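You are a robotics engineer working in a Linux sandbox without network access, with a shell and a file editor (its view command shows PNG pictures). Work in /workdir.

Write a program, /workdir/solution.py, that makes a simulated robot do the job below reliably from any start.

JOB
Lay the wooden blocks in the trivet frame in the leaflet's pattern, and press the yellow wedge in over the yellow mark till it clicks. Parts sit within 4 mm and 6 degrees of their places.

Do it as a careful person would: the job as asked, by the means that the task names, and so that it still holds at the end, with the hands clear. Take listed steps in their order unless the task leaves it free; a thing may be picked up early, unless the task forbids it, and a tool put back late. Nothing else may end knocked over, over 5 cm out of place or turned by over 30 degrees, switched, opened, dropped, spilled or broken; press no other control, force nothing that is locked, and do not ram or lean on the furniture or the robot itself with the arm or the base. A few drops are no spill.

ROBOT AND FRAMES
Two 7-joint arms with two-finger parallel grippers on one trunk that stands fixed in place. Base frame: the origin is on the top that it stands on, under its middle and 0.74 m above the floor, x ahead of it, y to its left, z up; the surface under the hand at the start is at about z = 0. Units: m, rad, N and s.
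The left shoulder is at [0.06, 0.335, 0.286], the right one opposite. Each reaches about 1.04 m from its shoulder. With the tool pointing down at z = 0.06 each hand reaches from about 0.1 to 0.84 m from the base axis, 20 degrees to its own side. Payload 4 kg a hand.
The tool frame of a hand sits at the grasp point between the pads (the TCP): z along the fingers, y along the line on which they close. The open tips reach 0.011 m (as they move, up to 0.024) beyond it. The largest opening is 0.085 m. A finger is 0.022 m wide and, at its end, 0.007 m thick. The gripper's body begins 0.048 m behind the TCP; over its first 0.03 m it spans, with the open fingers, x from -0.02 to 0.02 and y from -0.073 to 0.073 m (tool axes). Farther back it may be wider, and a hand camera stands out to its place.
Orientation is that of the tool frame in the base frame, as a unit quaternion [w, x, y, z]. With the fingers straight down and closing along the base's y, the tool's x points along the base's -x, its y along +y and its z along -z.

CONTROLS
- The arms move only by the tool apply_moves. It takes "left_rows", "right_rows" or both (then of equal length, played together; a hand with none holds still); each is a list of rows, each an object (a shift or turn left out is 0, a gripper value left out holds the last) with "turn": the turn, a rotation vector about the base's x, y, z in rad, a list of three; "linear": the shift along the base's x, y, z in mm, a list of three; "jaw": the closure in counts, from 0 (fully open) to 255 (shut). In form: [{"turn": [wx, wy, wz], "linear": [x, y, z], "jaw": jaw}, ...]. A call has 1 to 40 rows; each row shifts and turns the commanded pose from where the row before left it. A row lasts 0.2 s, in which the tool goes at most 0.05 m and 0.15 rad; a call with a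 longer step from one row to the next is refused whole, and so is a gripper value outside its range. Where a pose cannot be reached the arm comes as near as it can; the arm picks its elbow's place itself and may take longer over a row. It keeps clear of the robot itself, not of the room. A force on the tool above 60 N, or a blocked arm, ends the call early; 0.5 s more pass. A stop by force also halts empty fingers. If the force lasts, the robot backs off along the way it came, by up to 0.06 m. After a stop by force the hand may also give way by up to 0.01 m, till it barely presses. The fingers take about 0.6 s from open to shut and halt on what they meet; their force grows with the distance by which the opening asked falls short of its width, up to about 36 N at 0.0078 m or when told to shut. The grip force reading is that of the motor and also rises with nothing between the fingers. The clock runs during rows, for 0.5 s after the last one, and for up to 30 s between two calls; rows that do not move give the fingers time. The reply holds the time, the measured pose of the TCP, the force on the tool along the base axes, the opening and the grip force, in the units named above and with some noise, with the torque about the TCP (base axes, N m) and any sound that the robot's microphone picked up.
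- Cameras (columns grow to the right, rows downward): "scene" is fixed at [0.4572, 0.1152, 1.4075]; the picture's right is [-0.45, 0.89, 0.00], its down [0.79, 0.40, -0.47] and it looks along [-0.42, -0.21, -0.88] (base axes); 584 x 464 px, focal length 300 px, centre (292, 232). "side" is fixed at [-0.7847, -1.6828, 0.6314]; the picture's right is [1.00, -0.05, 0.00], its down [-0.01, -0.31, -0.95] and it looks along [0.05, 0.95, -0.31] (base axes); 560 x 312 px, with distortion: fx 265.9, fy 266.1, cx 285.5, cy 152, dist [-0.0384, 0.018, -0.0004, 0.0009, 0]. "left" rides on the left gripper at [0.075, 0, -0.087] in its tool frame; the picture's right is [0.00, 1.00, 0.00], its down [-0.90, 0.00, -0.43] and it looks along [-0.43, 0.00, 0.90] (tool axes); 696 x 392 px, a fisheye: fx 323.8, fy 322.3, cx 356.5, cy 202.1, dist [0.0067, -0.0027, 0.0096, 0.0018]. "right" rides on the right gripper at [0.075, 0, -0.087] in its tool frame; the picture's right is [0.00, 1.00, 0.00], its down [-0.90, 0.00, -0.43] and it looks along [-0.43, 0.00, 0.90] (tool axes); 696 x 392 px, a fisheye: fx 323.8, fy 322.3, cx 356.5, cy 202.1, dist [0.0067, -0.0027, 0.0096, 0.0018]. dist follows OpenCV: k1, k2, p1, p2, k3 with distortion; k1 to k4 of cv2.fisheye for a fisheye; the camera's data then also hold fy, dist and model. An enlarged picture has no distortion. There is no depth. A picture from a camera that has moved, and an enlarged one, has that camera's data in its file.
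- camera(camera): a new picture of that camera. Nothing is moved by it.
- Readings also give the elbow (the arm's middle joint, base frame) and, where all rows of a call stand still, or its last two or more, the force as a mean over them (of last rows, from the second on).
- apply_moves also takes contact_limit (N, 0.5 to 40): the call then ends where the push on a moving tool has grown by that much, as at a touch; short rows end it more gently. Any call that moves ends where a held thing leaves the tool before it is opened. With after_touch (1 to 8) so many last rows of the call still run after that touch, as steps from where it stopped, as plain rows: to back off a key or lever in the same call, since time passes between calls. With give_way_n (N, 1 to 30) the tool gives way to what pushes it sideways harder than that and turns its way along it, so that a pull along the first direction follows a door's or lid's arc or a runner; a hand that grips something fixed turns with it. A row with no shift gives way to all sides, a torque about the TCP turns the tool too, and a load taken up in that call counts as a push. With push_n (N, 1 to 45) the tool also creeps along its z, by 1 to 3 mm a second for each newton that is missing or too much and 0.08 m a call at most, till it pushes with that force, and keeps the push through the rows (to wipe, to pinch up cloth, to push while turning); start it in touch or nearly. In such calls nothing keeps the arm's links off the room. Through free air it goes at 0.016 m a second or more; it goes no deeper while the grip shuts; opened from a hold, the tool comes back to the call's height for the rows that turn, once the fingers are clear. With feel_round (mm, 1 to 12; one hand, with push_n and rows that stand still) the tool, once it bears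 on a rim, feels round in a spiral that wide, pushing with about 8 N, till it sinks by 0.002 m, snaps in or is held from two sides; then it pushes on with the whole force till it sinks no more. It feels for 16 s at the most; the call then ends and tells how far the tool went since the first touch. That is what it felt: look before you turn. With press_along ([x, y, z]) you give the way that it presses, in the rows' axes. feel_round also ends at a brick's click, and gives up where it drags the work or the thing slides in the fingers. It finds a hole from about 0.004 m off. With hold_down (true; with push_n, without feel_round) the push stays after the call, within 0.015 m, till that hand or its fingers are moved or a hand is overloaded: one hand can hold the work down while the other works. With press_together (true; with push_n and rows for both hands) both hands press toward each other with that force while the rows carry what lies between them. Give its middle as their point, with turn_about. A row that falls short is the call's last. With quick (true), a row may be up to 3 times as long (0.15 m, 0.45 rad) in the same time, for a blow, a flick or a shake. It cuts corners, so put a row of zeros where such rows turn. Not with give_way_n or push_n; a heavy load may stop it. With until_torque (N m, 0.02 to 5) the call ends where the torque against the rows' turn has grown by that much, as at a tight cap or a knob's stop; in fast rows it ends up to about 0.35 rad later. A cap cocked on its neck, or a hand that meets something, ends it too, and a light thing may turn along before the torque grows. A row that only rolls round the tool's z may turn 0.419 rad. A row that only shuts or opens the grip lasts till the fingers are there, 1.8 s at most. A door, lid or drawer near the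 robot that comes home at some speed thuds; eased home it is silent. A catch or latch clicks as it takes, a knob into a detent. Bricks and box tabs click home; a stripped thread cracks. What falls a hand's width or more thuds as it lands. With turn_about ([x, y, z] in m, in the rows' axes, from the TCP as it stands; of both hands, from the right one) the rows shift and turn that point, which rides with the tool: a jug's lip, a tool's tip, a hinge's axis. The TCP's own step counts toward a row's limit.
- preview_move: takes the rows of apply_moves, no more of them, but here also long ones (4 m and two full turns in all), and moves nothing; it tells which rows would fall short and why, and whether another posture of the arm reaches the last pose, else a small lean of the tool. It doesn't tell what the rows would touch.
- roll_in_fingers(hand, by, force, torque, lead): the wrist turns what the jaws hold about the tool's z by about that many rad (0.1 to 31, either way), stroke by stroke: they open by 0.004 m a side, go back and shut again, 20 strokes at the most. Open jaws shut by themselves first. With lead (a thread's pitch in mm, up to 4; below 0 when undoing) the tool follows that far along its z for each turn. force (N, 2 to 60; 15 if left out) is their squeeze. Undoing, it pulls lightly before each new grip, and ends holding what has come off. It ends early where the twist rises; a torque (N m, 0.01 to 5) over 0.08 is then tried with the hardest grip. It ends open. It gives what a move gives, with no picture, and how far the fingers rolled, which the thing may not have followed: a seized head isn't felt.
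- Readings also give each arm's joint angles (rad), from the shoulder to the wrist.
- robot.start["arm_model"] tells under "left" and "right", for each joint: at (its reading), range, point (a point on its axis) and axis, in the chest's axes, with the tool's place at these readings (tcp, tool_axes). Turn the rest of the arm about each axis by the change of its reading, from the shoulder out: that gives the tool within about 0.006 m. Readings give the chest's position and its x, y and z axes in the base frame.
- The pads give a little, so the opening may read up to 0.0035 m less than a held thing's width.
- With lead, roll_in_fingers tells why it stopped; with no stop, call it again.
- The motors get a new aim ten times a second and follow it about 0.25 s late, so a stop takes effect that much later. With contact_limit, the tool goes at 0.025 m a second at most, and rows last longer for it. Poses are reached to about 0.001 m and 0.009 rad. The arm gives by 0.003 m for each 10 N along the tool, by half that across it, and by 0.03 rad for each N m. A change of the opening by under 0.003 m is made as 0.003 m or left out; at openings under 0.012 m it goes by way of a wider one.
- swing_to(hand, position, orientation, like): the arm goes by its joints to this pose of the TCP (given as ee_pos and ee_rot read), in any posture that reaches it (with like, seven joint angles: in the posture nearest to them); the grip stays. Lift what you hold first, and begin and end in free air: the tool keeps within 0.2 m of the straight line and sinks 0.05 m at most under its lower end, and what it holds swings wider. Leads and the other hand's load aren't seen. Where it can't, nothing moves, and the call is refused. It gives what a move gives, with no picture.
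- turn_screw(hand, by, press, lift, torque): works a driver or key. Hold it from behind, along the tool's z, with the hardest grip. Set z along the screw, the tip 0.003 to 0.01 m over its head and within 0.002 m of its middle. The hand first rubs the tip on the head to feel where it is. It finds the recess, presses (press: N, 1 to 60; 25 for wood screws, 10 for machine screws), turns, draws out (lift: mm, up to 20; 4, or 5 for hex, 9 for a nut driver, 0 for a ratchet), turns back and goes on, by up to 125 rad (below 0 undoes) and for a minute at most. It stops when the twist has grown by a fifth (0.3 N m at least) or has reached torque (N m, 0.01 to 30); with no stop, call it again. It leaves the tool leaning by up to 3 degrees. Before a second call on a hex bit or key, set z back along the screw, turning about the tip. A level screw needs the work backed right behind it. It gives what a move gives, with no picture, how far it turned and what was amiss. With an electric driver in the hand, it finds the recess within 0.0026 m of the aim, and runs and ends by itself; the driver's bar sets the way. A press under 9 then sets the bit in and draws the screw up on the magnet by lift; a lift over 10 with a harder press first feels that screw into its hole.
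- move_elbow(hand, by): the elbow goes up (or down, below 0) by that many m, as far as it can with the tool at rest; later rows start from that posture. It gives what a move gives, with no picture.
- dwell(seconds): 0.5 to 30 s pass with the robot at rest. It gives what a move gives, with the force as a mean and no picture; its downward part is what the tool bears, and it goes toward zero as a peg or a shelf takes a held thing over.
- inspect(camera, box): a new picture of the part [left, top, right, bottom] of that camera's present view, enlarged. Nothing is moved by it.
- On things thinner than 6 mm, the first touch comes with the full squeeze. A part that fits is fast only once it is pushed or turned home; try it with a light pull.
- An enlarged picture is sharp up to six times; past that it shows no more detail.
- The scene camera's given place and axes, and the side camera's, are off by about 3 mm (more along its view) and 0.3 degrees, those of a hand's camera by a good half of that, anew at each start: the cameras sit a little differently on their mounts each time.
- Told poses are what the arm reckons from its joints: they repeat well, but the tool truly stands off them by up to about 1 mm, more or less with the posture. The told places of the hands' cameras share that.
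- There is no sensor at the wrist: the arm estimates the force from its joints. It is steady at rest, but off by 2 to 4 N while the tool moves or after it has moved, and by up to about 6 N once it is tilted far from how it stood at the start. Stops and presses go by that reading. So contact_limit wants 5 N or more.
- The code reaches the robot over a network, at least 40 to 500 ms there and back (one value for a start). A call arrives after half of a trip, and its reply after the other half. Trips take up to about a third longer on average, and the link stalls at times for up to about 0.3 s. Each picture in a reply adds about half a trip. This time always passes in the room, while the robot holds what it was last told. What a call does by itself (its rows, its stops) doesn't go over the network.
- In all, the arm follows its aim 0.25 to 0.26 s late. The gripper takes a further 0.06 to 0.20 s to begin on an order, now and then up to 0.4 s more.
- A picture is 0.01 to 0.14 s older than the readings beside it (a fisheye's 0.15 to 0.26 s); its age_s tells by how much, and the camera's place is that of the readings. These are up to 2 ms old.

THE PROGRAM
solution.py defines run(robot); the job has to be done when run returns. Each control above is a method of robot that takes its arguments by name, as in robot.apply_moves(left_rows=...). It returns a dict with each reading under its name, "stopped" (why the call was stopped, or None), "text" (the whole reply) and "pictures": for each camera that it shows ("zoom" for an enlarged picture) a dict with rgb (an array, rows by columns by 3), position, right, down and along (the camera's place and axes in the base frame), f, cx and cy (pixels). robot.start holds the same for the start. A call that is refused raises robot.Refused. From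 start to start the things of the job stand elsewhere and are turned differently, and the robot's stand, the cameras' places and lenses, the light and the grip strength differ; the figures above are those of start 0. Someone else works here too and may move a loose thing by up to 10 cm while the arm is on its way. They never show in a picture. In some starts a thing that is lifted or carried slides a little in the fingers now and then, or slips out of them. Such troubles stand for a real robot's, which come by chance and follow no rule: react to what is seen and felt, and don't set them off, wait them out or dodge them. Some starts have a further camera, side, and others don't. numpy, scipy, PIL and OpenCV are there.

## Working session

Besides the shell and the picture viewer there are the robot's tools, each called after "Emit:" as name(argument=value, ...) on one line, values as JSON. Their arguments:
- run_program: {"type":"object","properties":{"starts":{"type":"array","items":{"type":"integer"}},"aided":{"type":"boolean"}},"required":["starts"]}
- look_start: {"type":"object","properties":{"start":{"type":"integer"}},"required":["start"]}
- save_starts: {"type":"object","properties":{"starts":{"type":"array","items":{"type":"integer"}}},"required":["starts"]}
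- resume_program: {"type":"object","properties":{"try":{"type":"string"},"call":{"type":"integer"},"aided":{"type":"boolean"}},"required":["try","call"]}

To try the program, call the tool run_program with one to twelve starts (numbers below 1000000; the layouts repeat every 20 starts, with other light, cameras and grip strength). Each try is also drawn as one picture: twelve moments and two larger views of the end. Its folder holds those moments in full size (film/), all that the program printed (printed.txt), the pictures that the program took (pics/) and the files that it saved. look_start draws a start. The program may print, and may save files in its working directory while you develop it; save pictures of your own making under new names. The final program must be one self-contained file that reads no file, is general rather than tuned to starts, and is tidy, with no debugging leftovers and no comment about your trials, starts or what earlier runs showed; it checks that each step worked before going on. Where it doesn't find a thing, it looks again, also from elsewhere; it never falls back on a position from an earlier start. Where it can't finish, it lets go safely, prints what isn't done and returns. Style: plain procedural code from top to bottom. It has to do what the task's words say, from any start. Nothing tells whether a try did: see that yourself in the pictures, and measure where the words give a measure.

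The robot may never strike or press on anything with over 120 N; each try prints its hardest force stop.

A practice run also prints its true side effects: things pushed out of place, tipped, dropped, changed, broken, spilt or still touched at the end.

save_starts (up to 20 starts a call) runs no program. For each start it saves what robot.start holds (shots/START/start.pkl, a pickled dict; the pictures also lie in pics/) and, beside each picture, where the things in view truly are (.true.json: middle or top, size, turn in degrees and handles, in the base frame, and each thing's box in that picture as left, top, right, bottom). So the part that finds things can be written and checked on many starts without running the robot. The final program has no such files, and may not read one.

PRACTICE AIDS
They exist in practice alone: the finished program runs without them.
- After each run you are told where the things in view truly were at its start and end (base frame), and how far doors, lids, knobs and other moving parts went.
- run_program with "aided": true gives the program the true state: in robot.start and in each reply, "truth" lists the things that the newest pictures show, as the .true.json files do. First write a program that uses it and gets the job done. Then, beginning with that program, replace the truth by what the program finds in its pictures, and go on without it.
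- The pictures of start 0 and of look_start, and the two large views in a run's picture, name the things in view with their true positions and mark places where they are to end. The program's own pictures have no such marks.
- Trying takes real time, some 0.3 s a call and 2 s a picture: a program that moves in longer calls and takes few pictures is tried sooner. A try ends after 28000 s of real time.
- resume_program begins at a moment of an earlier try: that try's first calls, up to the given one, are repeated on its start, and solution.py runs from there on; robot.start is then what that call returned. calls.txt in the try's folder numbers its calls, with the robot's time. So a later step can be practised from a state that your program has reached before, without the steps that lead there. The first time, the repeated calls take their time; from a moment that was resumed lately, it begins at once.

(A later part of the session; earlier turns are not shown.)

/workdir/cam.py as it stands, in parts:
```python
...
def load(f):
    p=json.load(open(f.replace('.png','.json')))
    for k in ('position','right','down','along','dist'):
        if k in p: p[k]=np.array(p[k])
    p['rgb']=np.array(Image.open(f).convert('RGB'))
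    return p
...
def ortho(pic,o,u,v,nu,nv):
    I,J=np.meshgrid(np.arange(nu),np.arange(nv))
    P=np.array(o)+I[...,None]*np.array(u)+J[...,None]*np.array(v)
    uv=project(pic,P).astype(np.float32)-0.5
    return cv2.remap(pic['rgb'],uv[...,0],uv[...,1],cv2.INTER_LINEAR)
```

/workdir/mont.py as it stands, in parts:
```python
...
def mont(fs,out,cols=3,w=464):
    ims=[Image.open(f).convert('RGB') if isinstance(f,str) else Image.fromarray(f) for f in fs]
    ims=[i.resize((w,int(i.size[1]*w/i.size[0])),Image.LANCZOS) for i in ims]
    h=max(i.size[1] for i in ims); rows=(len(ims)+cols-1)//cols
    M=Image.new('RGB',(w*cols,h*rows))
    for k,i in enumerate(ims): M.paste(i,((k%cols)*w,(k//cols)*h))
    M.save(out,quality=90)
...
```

```bash
cd /workdir && cat solution.py && cat base.py kin.py cam.py mont.py lib_truth.py t_fing.py && cat t2.py t3.py
```

```text
import numpy as np, cv2, pickle
from scipy.spatial.transform import Rotation as Rot

def pose(r, hand):
    w,x,y,z = r[hand+'_ee_rot']
    return np.array(r[hand+'_ee_pos'],float), Rot.from_quat([x,y,z,w]).as_matrix()
def down(yaw, pitch=0):
    return Rot.from_euler('z',yaw).as_matrix()@Rot.from_euler('y',-pitch).as_matrix()@np.diag([-1.,1,-1])
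S={}
def go(robot, hand, p, R, jaw=None, step=0.04, **kw):
    p0,R0=pose(S['r'],hand)
    d=np.array(p)-p0; w=Rot.from_matrix(R@R0.T).as_rotvec()
    n=int(max(np.ceil(np.linalg.norm(d)/step),np.ceil(np.linalg.norm(w)/0.14),1))
    rows=[dict(linear=list(d/n*1000),turn=list(w/n)) for _ in range(n)]
    if jaw is not None:
        for q in rows: q['jaw']=jaw
    S['r']=robot.apply_moves(**{hand+'_rows':rows},**kw)
    return S['r']
import numpy as np, json, cv2
from PIL import Image
def load(f):
    p=json.load(open(f.replace('.png','.json')))
    for k in ('position','right','down','along','dist'):
        if k in p: p[k]=np.array(p[k])
    p['rgb']=np.array(Image.open(f).convert('RGB'))
    return p
def project(pic,P):
    d=np.asarray(P,float)-pic['position']
    x,y,z=d@pic['right'],d@pic['down'],d@pic['along']
    if pic.get('model')=='fisheye':
        r=np.hypot(x,y)+1e-12; th=np.arctan2(r,z); k=pic['dist']
        s=th*(1+k[0]*th**2+k[1]*th**4+k[2]*th**6+k[3]*th**8)/r
    else: s=1/np.maximum(z,1e-6)
    return np.stack([pic['cx']+pic['f']*s*x,pic['cy']+pic.get('fy',pic['f'])*s*y],-1)
def ortho(pic,o,u,v,nu,nv):
    I,J=np.meshgrid(np.arange(nu),np.arange(nv))
    P=np.array(o)+I[...,None]*np.array(u)+J[...,None]*np.array(v)
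    uv=project(pic,P).astype(np.float32)-0.5
    return cv2.remap(pic['rgb'],uv[...,0],uv[...,1],cv2.INTER_LINEAR)
def run(robot):
    S['r']=robot.start
    def swing(h,p,R,like):
        x,y,z,w=Rot.from_matrix(R).as_quat()
        S['r']=robot.swing_to(hand=h,position=list(p),orientation=[w,x,y,z],like=like)
        print(S['r']['clock'],S['r'][h+'_joint angles'],S['r'][h+'_elbow'],S['r']['stopped'])
    go(robot,'left',[0.35,0.25,0.35],down(0)); go(robot,'right',[0.35,-0.25,0.35],down(0))
    swing('left',[0.32,0.30,0.33],down(np.pi/2),[0,0.1,0,1.7,0,1.3,1.57])
    swing('right',[0.32,-0.30,0.33],down(-np.pi/2),[0,0.1,0,1.7,0,1.3,1.57])
    go(robot,'left',[0.32,0.12,0.15],down(np.pi/2),jaw=160)
    print(S['r']['left_joint angles'],S['r']['left_elbow'])
    r=robot.move_elbow(hand='left',by=0.2); print(r['text']); S['r']=r
    go(robot,'right',[0.32,-0.05,0.20],down(np.pi/2*0.999,1.1)@np.eye(3)) if False else None
    go(robot,'right',[0.32,-0.25,0.25],down(-np.pi/2))
    Rr=Rot.from_euler('x',1.2).as_matrix()@down(-np.pi/2)
    Rr=Rot.from_euler('x',1.75).as_matrix()@down(-np.pi/2)
    go(robot,'right',[0.32,-0.02,0.27],Rr); robot.dwell(seconds=1)
    robot.camera(camera='right'); robot.inspect(camera='right',box=[200,0,520,300])
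    print(S['r']['left_ee_pos'],S['r']['right_ee_pos'])
    go(robot,'right',[0.32,-0.1,0.27],Rr)
    go(robot,'left',[0.32,0.12,0.15],down(np.pi*.999))
    go(robot,'right',[0.32,-0.02,0.27],Rr); robot.dwell(seconds=1)
    robot.camera(camera='right'); robot.inspect(camera='right',box=[200,0,520,300])
    print(S['r']['left_ee_pos'],S['r']['left_joint angles'])
    go(robot,'right',[0.32,-0.25,0.25],down(-np.pi/2))
    go(robot,'left',[0.25,0.05,0.2],down(np.pi*.999,0.5)); robot.dwell(seconds=1); robot.camera(camera='left')
import numpy as np, cv2, pickle
from scipy.spatial.transform import Rotation as Rot

def pose(r, hand):
    w,x,y,z = r[hand+'_ee_rot']
    return np.array(r[hand+'_ee_pos'],float), Rot.from_quat([x,y,z,w]).as_matrix()
def down(yaw, pitch=0):
    return Rot.from_euler('z',yaw).as_matrix()@Rot.from_euler('y',-pitch).as_matrix()@np.diag([-1.,1,-1])
S={}
def go(robot, hand, p, R, jaw=None, step=0.04, **kw):
    p0,R0=pose(S['r'],hand)
    d=np.array(p)-p0; w=Rot.from_matrix(R@R0.T).as_rotvec()
    n=int(max(np.ceil(np.linalg.norm(d)/step),np.ceil(np.linalg.norm(w)/0.14),1))
    rows=[dict(linear=list(d/n*1000),turn=list(w/n)) for _ in range(n)]
    if jaw is not None:
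        for q in rows: q['jaw']=jaw
    S['r']=robot.apply_moves(**{hand+'_rows':rows},**kw)
    return S['r']
import numpy as np, pickle
from scipy.spatial.transform import Rotation as Rot
st=pickle.load(open('/workdir/shots/7/start.pkl','rb'))
def fk(m,q,chest):
    R=np.eye(3); t=np.zeros(3); pts=[];axs=[]
    for a,p,d in zip(np.array(m['axis']),np.array(m['point']),np.array(q)-m['at']):
        pts.append(R@p+t); axs.append(R@a)
        Q=Rot.from_rotvec(a/np.linalg.norm(a)*d).as_matrix()
        t=t+R@(p-Q@p); R=R@Q
    return R@m['tcp']+t+chest, R@np.array(m['tool_axes']).T, np.array(pts)+chest, np.array(axs)
if __name__=='__main__':
    np.set_printoptions(precision=4,suppress=True)
    for h in ('left','right'):
        p,R,pts,ax=fk(st['arm_model'][h],np.zeros(7),np.array(st['chest position']))
        print(h,p,R,pts,ax,sep='\n')
import numpy as np, json, cv2
from PIL import Image
def load(f):
    p=json.load(open(f.replace('.png','.json')))
    for k in ('position','right','down','along','dist'):
        if k in p: p[k]=np.array(p[k])
    p['rgb']=np.array(Image.open(f).convert('RGB'))
    return p
def project(pic,P):
    d=np.asarray(P,float)-pic['position']
    x,y,z=d@pic['right'],d@pic['down'],d@pic['along']
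    if pic.get('model')=='fisheye':
        r=np.hypot(x,y)+1e-12; th=np.arctan2(r,z); k=pic['dist']
        s=th*(1+k[0]*th**2+k[1]*th**4+k[2]*th**6+k[3]*th**8)/r
    else: s=1/np.maximum(z,1e-6)
    return np.stack([pic['cx']+pic['f']*s*x,pic['cy']+pic.get('fy',pic['f'])*s*y],-1)
def ortho(pic,o,u,v,nu,nv):
    I,J=np.meshgrid(np.arange(nu),np.arange(nv))
    P=np.array(o)+I[...,None]*np.array(u)+J[...,None]*np.array(v)
    uv=project(pic,P).astype(np.float32)-0.5
    return cv2.remap(pic['rgb'],uv[...,0],uv[...,1],cv2.INTER_LINEAR)
import sys
from PIL import Image
def mont(fs,out,cols=3,w=464):
    ims=[Image.open(f).convert('RGB') if isinstance(f,str) else Image.fromarray(f) for f in fs]
    ims=[i.resize((w,int(i.size[1]*w/i.size[0])),Image.LANCZOS) for i in ims]
    h=max(i.size[1] for i in ims); rows=(len(ims)+cols-1)//cols
    M=Image.new('RGB',(w*cols,h*rows))
    for k,i in enumerate(ims): M.paste(i,((k%cols)*w,(k//cols)*h))
    M.save(out,quality=90)
if __name__=='__main__': mont(sys.argv[4:],sys.argv[1],int(sys.argv[2]),int(sys.argv[3]))
import json,glob
def truth(s):
    out={}
    for f in glob.glob(f'/workdir/shots/{s}/pics/*.true.json'):
        for t in json.load(open(f))['things']:
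            out[(t['name'],tuple(t['centre']))]=t
    return list(out.values())
exec(open('src/00_head.py').read()); exec(open('src/10_see.py').read())
import pickle
from scipy.optimize import least_squares
np.set_printoptions(precision=2,suppress=True,linewidth=150)
def finger_boxes(w): return []
X=[1,0,0]
def fing(w,g):
    e=[]
    for s in(-1,1):
        e+=[([.011,s*(w/2+g[0]),-.020],[.011,s*(w/2+g[0]),.004],X,X),([.011,s*(w/2+g[1]),-.020],[.011,s*(w/2+g[1]),-.003],X,X),
            ([.011,s*(w/2+.0025),g[2]],[.011,s*(w/2+.0065),g[2]],X,X),([.011,s*(w/2+.0025),g[3]],[.011,s*(w/2+.0065),g[3]],X,X),
            ([-.011,s*(w/2+g[4]),-.018],[-.011,s*(w/2+g[4]),.002],X,X)]
    return outline(e,0.001)
g=np.array([.00184,.00706,-.026,.0084,.00035])
V=[]
for s in range(6):
    d=pickle.load(open(f'runs/006_start{s}/data.pkl','rb'))
    V+=[(v,v['width']) for v in d['views'] if v['tag']=='fingers']
for s in range(20):
    st=pickle.load(open(f'shots/{s}/start.pkl','rb'))
    V+=[(st['pictures'][h],st[h+'_width']) for h in('left','right')]
for it in range(2):
    off=[];res=[]
    for p,w in V:
        v=make_view(p,w,0); sh=fing(0.0852,g); best=(0,0)
        for dy in (-.003,-.001,.001,.003):
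          for dz in(-.003,-.001,.001,.003):
            T,q=fit([v],sh,v['tool']@pose([0,dy,dz]),[.0015,.001,.001,.0005],[.003]*3+[1e-6]*3,prior=v['tool'])
            if q>best[1]: best=T,q
        T,q=best
        off.append(np.r_[(inv(v['tool'])@T)[:3,3]*1000,q])
        P,al,ed,_=visible_edges(v,sh,T,())
        o,st_,pull,sc=find_edges(v,P,al,.0005)
        pl=pull@T[:3,:3]; sg=np.sign(at(inv(T),P)[:,1])
        dg=o/np.where(np.isin(ed%5,(2,3)),pl[:,2],pl[:,1]*sg)
        res.append([np.median(dg[ed%5==k]) for k in range(5)])
    off=np.array(off);res=np.array(res)
    print(g*1000,'zoom res',np.median(res[:12],0)*1000,'raw res',np.median(res[12:],0)*1000,'mean',off[12:].mean(0),off[12:].std(0), off[:,3].min())
    g=g+np.median(res[:12],0)
print(np.c_[off[:12],off[12:24]])
print(np.sort(off[:,3])[:12]); print(off[off[:,3]<0.85])
exec(open('t_fing.py').read().split('V=[]')[0])
from cam import load
g=np.array([.00184,.00706,-.0262,.0082,.00035])
def calib(p,w=0.0852,z=0):
    v=make_view(p,w,0); sh=fing(w,g)
    T,q=max((fit([v],sh,v['tool']@pose(np.array(d)+[0,0,z]),[.0015,.001,.001,.0005],[.03]*3+[1e-6]*3) for d in itertools.product((-.002,0,.002),repeat=3)),key=lambda r:r[1])
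    return (inv(v['tool'])@T)[:3,3],q
if __name__=='__main__':
  o0=None
  for f,w,z in (('042',.0852,0),('045',.0653,.006),('049',.0451,.010),('052',.0304,.012),('055',.0151,.013),('059',0.0,.013)):
    o,q=calib(load(f'runs/005_start7/pics/{f}_zoom.png'),w,z)
    if o0 is None: o0=o
    print(w,(o-o0)*1000,q)
  for s in range(6):
    d=pickle.load(open(f'runs/006_start{s}/data.pkl','rb'))
    off={v['hand']:-calib(v)[0] for v in d['views'] if v['tag']=='fingers'}
    C=[v for v in d['views'] if v['tag'][0]=='close']
    for a,b in zip(C[::2],C[1::2]):
        t=a['tag'][1]; vs=[make_view(v,.085,off[v['hand']]) for v in(a,b)]
        half=np.array(t['size'])/2; sh=outline(box_edges(half),.002,.001)
        rng=np.random.default_rng(0); res=[]
        for k in range(40):
            T0=pose(t['centre'],rot(rng.normal(size=3)*[.3,.3,.1]*(k>0))@yawed(np.radians(t['yaw'])))
            res.append(fit(vs,sh,T0,[.005,.004,.003,.002,.0015,.001,.0007],[.02]*3+[1]*3))
        T,q=max(res,key=lambda r:r[1]); n=sum(r[1]>q-.02 for r in res)
        # size
        rows=[]
        for v in vs:
            P,al,ed,rim=visible_edges(v,sh,T,()); o,st,pull,sc=find_edges(v,P,al,.0007)
            L=at(inv(T),P); pl=pull@T[:3,:3]; m=rim&(st>1.5)
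            rows.append(np.c_[pl,np.cross(L,pl),pl*np.sign(L)*(abs(abs(L)-half)<.0012)/2,o][m])
        rows=np.vstack(rows); x=least_squares(lambda x:np.r_[(rows[:,:9]@x-rows[:,9])*1e4,x[6:]*1e3,x[2]*3e3],np.zeros(9),loss='cauchy').x
        print(s,t['name'],'err',(T[:3,3]-t['centre'])*1000,'tilt',t['tilt'],round(np.degrees(np.arccos(abs(T[2,2]))),1),'q %.2f'%q,n,'size',(2*half+x[6:])*1000,'st',np.percentile(st[rim],[10,50]))
exec(open('t2.py').read().split("if __name__")[0])
from lib_truth import truth
from PIL import Image
def finger_boxes(w):
    tip=0.0107+np.sqrt(.05715**2-(w/2-.005)**2)-.043
    return [(pose([0,s*(w/2+.007),tip-.02]),np.array([.012,.008,.021])) for s in(-1,1)]+[(pose([0,s*(w/4+.032),tip-.06]),np.array([.02,.032-w/12,.03])) for s in(-1,1)]
X,Y=np.meshgrid(np.arange(0.0,.6,.002),np.arange(-.65,.9,.002),indexing='ij')
G=np.stack([X,Y,0*X+.027],-1)
rows={}
for s in range(20):
    st=pickle.load(open(f'shots/{s}/start.pkl','rb')); P=[st['pictures'][h] for h in('left','right')]
    if s<6: P+=[v for v in pickle.load(open(f'runs/006_start{s}/data.pkl','rb'))['views'] if v['tag']=='survey']
    for p in P:
        v=make_view(p,.085,0); im=sample(v,project(v,G)); ok=in_sight(v,G)
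        m=ok&(X>.22)&(X<.45)&(abs(Y)<.3); L=np.log(im+5); 
        ch=L[m]-L[m].mean(1,keepdims=True); grey=np.median(L[m][np.linalg.norm(ch-np.median(ch,0),axis=1)<.06],0)
        def col(pt):
            pt=np.array(pt)+np.array([[i,j,0] for i in(-.004,0,.004) for j in(-.004,0,.004)])
            if in_sight(v,pt).all() and np.linalg.norm(pt[0,:2]-v['eye'][:2])<.3:
                c=np.log(sample(v,project(v,pt)).mean(0)+5)-grey; return [c[0]-c[1],c[1]-c[2],c[1]]
        for t in truth(s):
            n=t['name'].split(); c=np.array([*t['centre'][:2],t['foot_top_z'][1]])
            items=[(n[1],c)]
            if n[1]=='frame': a=np.radians(t['yaw']); items=[('frame',c),('mark',c+[.09*np.cos(a),.09*np.sin(a),-.008])]
            for k,c in items:
                q=col(c)
                if q: rows.setdefault(k,[]).append(q)
        for y in (-.2,0,.1,.2,.5):
            q=col([.12 if y<.5 else .3,y+.07*(y==.5),0])
            if q: rows.setdefault('table',[]).append(q)
        rows.setdefault('grey',[]).append([grey[0]-grey[1],grey[1]-grey[2],grey[1]])
for k,r in rows.items(): print(k,len(r),*[np.percentile(np.array(r)[:,i],[0,3,50,97,100]) for i in range(3)])
ims=[]
for s in (3,4,5):
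    v=make_view(pickle.load(open(f'runs/006_start{s}/data.pkl','rb'))['views'][6]|{},.085,0)
    G[...,2]=0; im=sample(v,project(v,G)).astype(np.uint8)[50:250,400:].copy()
    for y in(.5,.6,.7,.8): im[:,int((y+.65)/.002)-400]=255
    ims.append(im)
Image.fromarray(np.hstack(ims)).save('pics/a.jpg')
```

```bash
cd /workdir && python mont.py pics/a.jpg 2 696 runs/007_start5/pics/013_right.png runs/007_start5/pics/020_right.png runs/007_start5/pics/014_zoom.png runs/007_start5/pics/021_zoom.png && cat runs/007_start5/printed.txt | cut -c1-300
```

```text
8.3 [0.0, -0.103, -0.099, 1.881, -0.009, 1.367, 1.48] [0.0159, 0.3349, 0.7039] None
14.2 [0.096, -0.108, -0.017, 1.887, 0.003, 1.363, 1.463] [0.0149, -0.3403, 0.704] None
[0.436, 0.307, -0.298, 2.094, 0.129, 0.756, 0.756] [0.1759, 0.282, 0.688]
clock: 17.8
left_ee_pos: [0.3203, 0.1198, 0.1502]
left_ee_rot: [0.001, 0.707, -0.707, 0.001]
left_contact_force: [-0.4, 0.9, 0.0]
left_moment: [-0.17, -0.09, -0.1]
left_width: 0.0315
left_grasp_force: 0.1
left_joint angles: [0.435, 0.307, -0.298, 2.093, 0.129, 0.757, 0.757]
left_elbow: [0.1757, 0.2819, 0.6872]
left hand out of reach, approached as far as the arm can: row 1
right_ee_pos: [0.3204, -0.3001, 0.33]
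right_ee_rot: [0.002, 0.705, 0.709, -0.001]
right_contact_force: [-0.1, 1.6, 0.3]
right_moment: [-0.37, -0.03, -0.11]
right_width: 0.0853
right_grasp_force: 0.1
right_joint angles: [0.096, -0.108, -0.017, 1.887, 0.003, 1.363, 1.463]
right_elbow: [0.0149, -0.3403, 0.704]
chest position: [0.0001, -0.0, 0.2857]
chest axes: [[1.0, 0.0, 0.0], [0.0, 1.0, 0.0], [0.0, 0.0, 1.0]]
[0.3204, 0.1199, 0.1503] [0.3206, -0.0198, 0.2707]
[0.3206, 0.1199, 0.1504] [0.71, 0.288, 0.044, 2.101, -0.019, 0.754, -0.648]
```

View /workdir/pics/a.jpg

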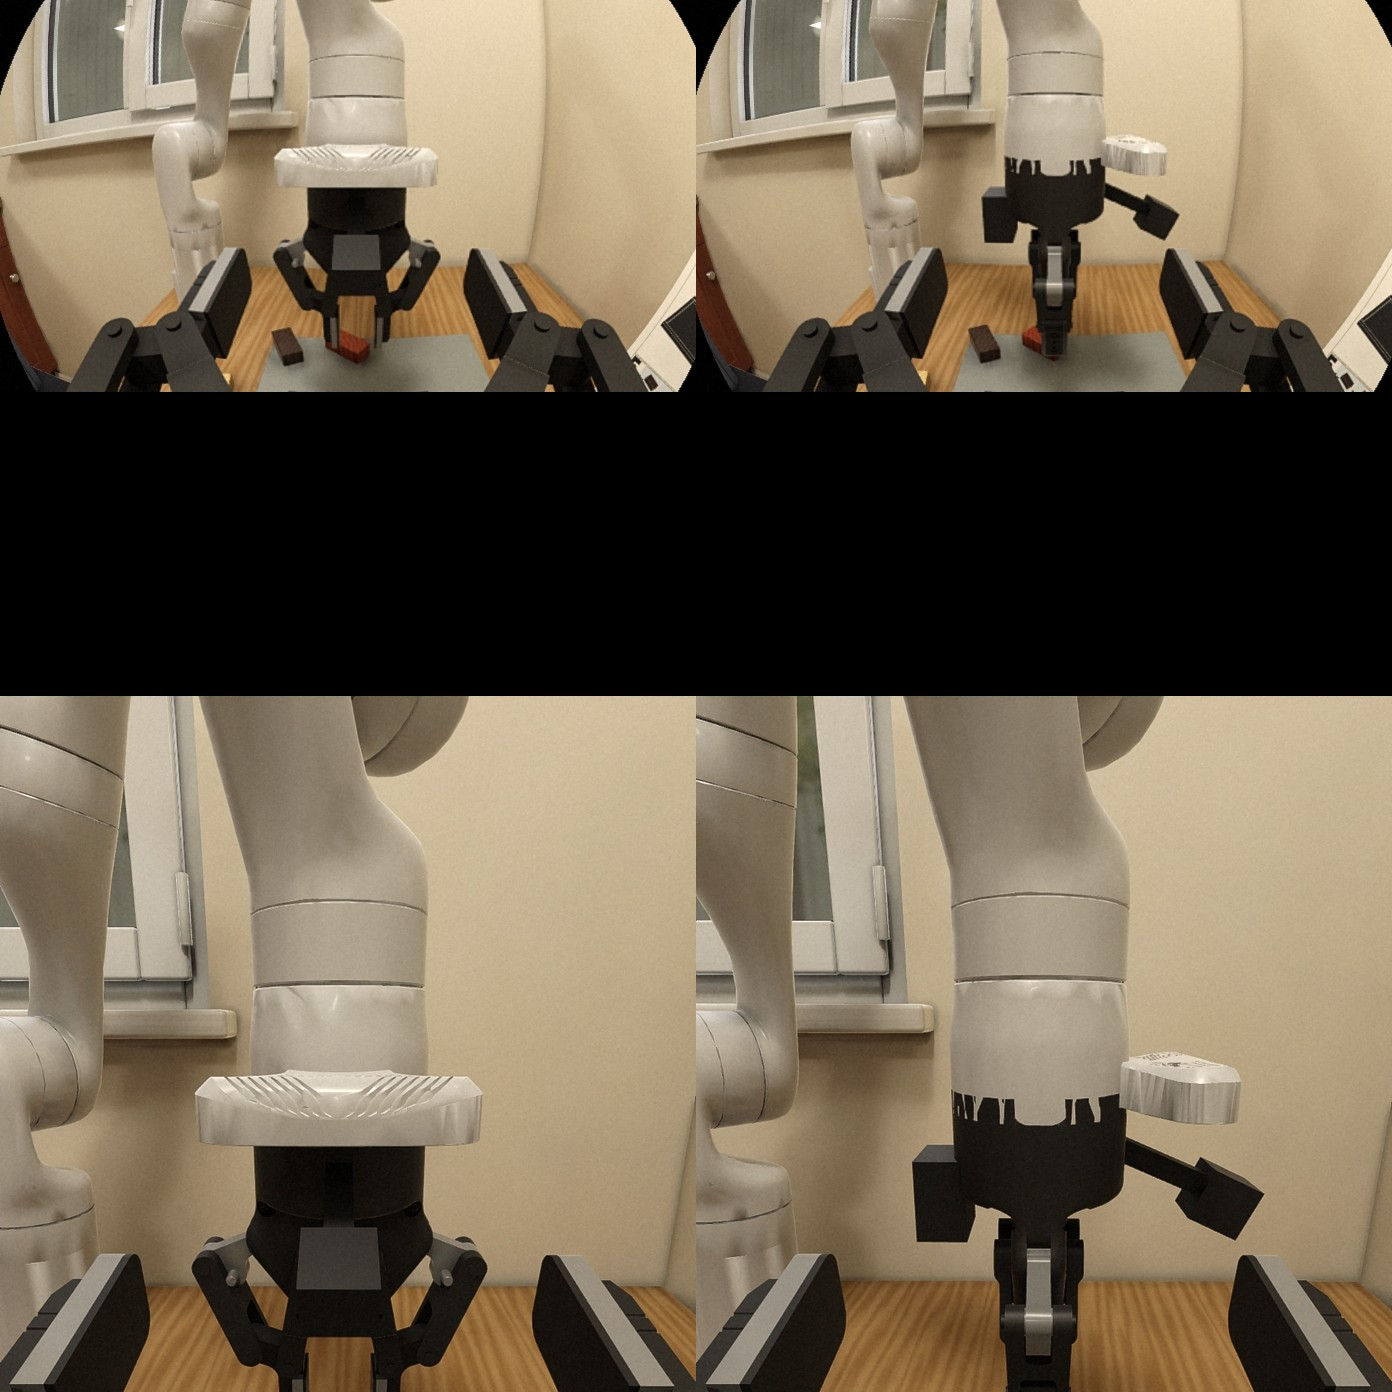

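View /workdir/runs/007_start5/pics/026_left.png

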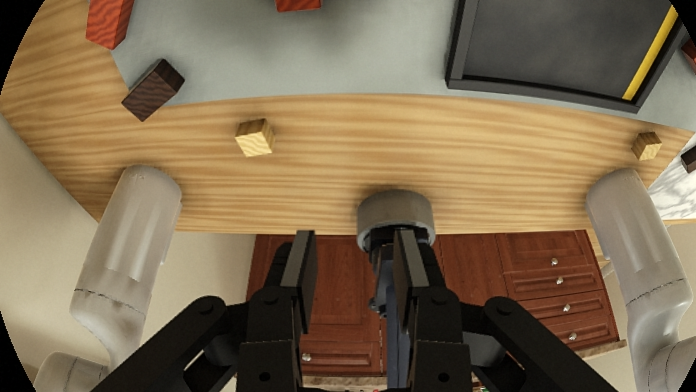

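```bash
cd /workdir && cat > m3.py <<'E'
from cam import *
from PIL import Image, ImageDraw
ims=[]
for f,y in (('013_right',0.1199-0.011),('020_right',0.1199)):
    p=load(f'runs/007_start5/pics/{f}.png')
    r=0.0004
    im=ortho(p,[0.3204-0.11,y,0.1503+0.19],[r,0,0],[0,0,-r],550,550)
    im=(255*(im/255.)**0.6).astype(np.uint8)
    I=Image.fromarray(im); d=ImageDraw.Draw(I)
    for k in range(-10,11,2):
        u=(0.11+k*0.01)/r; d.line([(u,0),(u,550)],fill=(0,120,255)); d.text((u+2,2),str(k*10),fill=(255,0,0))
    for k in range(-2,19,2):
        v=(0.19-k*0.01)/r; d.line([(0,v),(550,v)],fill=(0,120,255)); d.text((2,v+2),str(k*10),fill=(255,0,0))
    ims.append(np.array(I))
p=load('runs/007_start5/pics/013_right.png'); r=0.00016
im=ortho(p,[0.3204-0.044,0.1199-0.011,0.1503+0.06],[r,0,0],[0,0,-r],550,550); im=(255*(im/255.)**0.5).astype(np.uint8)
I=Image.fromarray(im); d=ImageDraw.Draw(I)
for k in range(-4,5):
    u=(0.044+k*0.01)/r; d.line([(u,0),(u,550)],fill=(0,120,255)); d.text((u+2,2),str(k*10),fill=(255,0,0))
for k in range(-3,7):
    v=(0.06-k*0.01)/r; d.line([(0,v),(550,v)],fill=(0,120,255)); d.text((2,v+2),str(k*10),fill=(255,0,0))
ims.append(np.array(I))
Image.fromarray(np.hstack(ims)).save('pics/a.jpg',quality=90)
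E
python m3.py
```

```text
(no output)
```

View /workdir/pics/a.jpg

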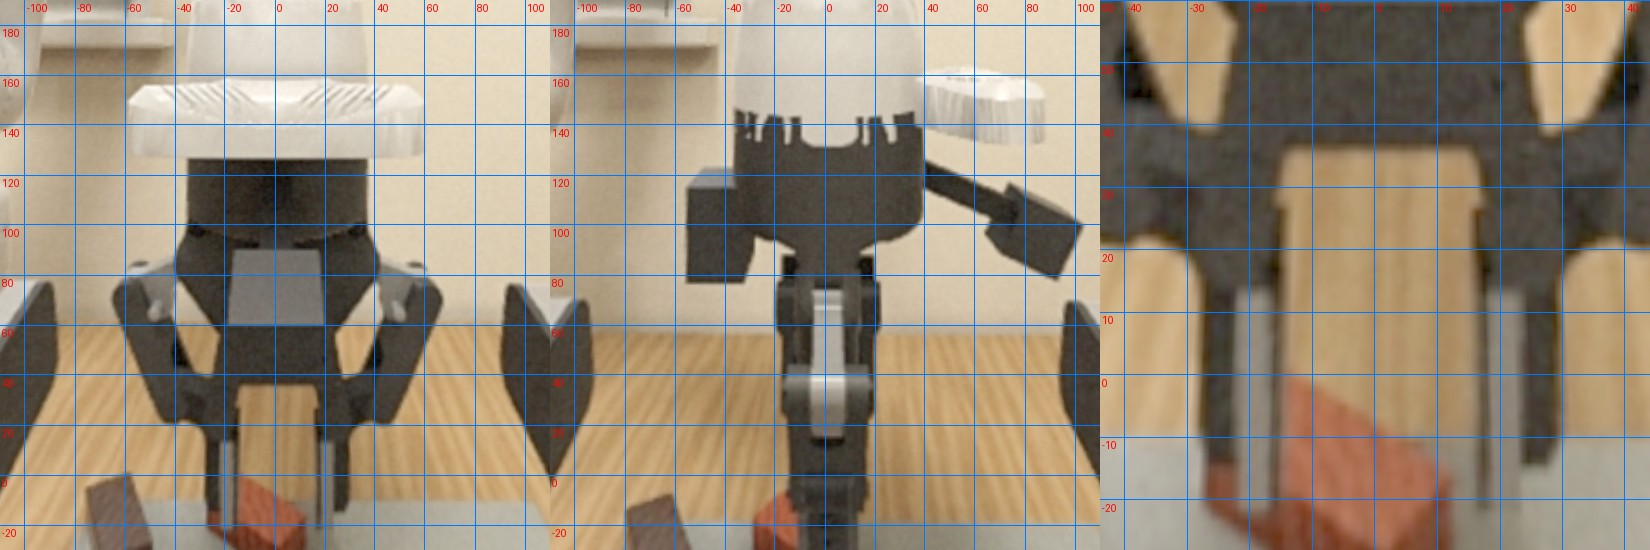

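```bash
cd /workdir && cat > m4.py <<'E'
from cam import *
import pickle
from mont import mont
ims=[]
for s in (0,3,5):
    d=pickle.load(open(f'runs/006_start{s}/data.pkl','rb'))
    V=[v for v in d['views'] if v['tag']=='survey']
    if s==0: print([(v['hand'],np.round(v['position'],2).tolist(),np.round(v['along'],2).tolist()) for v in V])
    t=np.radians(55); up=np.array([np.cos(t),0,np.sin(t)]); r=.0012
    for v in (V[1],V[-2]):
        ims.append(ortho(v,np.array([.53,.4,0])+.33*up,[0,-r,0],-r*up,660,300))
mont(ims,'pics/a.jpg',2,660)
E
python m4.py; ls runs/00[2-5]*/pics | grep -c zoom; python - <<'E'
import pickle,numpy as np
d=pickle.load(open('/workdir/runs/006_start0/data.pkl','rb'))
for v in d['views']:
    print(v['hand'],str(v['tag'])[:8],v['rgb'][330:380,130:170].reshape(-1,3).mean(0).round(), np.median(v['rgb']), end=' | ')
E
```

```text
[('left', [0.4, 0.3, 0.4], [0.01, -0.01, -1.0]), ('right', [0.4, -0.32, 0.4], [0.0, -0.0, -1.0]), ('left', [0.4, 0.04, 0.4], [0.0, 0.0, -1.0]), ('right', [0.4, -0.45, 0.4], [0.0, -0.0, -1.0]), ('left', [0.4, 0.42, 0.4], [0.0, 0.0, -1.0]), ('right', [0.4, -0.08, 0.4], [0.0, -0.0, -1.0])]
72
left survey [19. 17. 14.] 133.0 | left fingers [55. 47. 37.] 98.0 | right survey [48. 40. 33.] 170.0 | right fingers [124.  98.  69.] 136.0 | left survey [24. 21. 18.] 144.0 | right survey [48. 39. 32.] 188.0 | left survey [17. 15. 12.] 133.0 | right survey [37. 32. 27.] 159.0 | right ('close' [241. 229. 213.] 200.0 | right ('close' [179. 172. 155.] 189.0 | 
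```

View /workdir/pics/a.jpg

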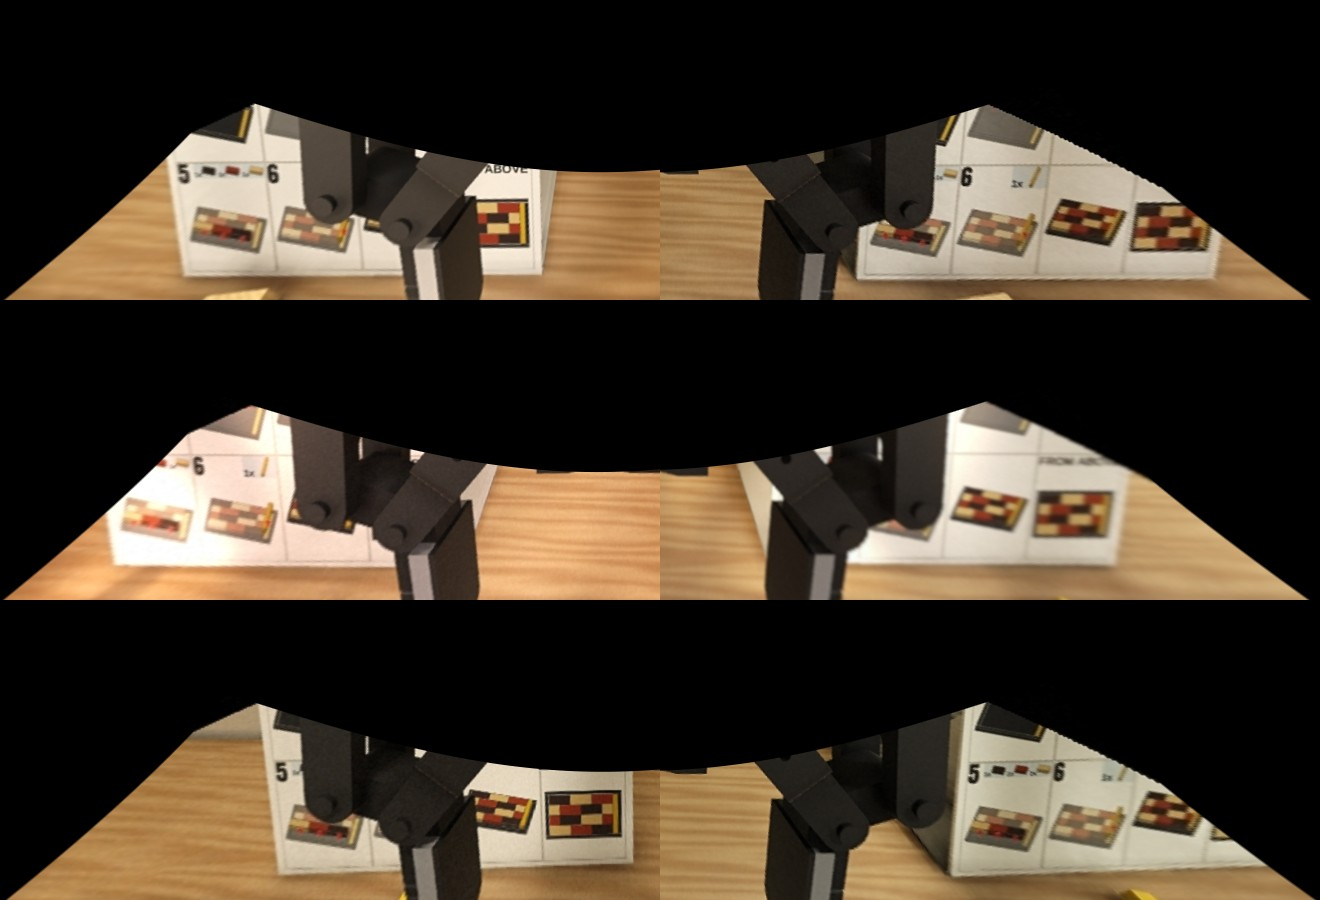

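```bash
cd /workdir && cat > m5.py <<'E'
from cam import *
import pickle
np.set_printoptions(precision=2,suppress=True,linewidth=150)
for s in range(6):
    d=pickle.load(open(f'runs/006_start{s}/data.pkl','rb'))
    out=[]
    for h in('left','right'):
        V=[d['start']['pictures'][h]]+[v for v in d['views'] if v['hand']==h and v['tag']!='fingers']
        O=[ortho(v,[.05,-.6,.005],[.004,0,0],[0,.004,0],110,280).astype(float) for v in V]
        for k,o in enumerate(O):
            m=(o.min(2)>70)&(O[1].min(2)>70)&(o.max(2)<250)&(O[1].max(2)<250)
            if k!=1 and m.sum()>300: out.append(h[0]+str(k)+str(np.median(o[m]/O[1][m],0)))
    print(s,*out)
E
python m5.py
```

```text
0 l0[0.93 0.93 0.93] l2[1.06 1.06 1.06] l3[0.99 0.99 0.99] r0[0.97 0.97 0.96] r2[1.07 1.07 1.07] r3[1. 1. 1.] r4[1.03 1.01 0.99] r5[0.98 0.96 0.93]
1 l0[1.   1.   0.99] l2[1.   1.   1.01] l3[1.02 1.02 1.02] r0[0.98 0.98 0.98] r2[1.03 1.03 1.04] r3[1.04 1.03 1.03] r4[0.91 0.9  0.9 ] r5[0.98 0.97 0.96] r6[0.88 0.87 0.86] r7[0.9  0.88 0.86]
2 l0[0.92 0.92 0.91] l2[0.95 0.95 0.94] l3[0.96 0.96 0.97] r0[0.96 0.96 0.96] r2[1.04 1.04 1.04] r3[0.93 0.92 0.92] r4[0.83 0.83 0.81] r5[0.96 0.96 0.98]
3 l0[0.92 0.92 0.91] l2[0.96 0.96 0.96] l3[0.94 0.94 0.94] l4[1.06 1.06 1.09] l5[0.99 1.01 1.04] l6[0.88 0.85 0.82] l7[0.87 0.85 0.84] r0[1.01 1.01 1.01] r2[1.03 1.03 1.03] r3[0.93 0.93 0.92]
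4 l0[1.21 1.21 1.21] l2[1.11 1.11 1.11] l3[1.09 1.09 1.09] l4[0.98 0.94 0.91] l5[0.88 0.85 0.8 ] r0[1.01 1.01 1.01] r2[1.06 1.06 1.06] r3[1. 1. 1.]
5 l0[0.95 0.95 0.94] l2[1.04 1.03 1.03] l3[1.02 1.03 1.03] l4[0.88 0.85 0.81] l5[0.95 0.95 0.96] r0[1.04 1.04 1.03] r2[0.97 0.97 0.97] r3[1.   0.99 0.99] r4[1.04 1.04 1.06] r5[0.84 0.8  0.76]
```

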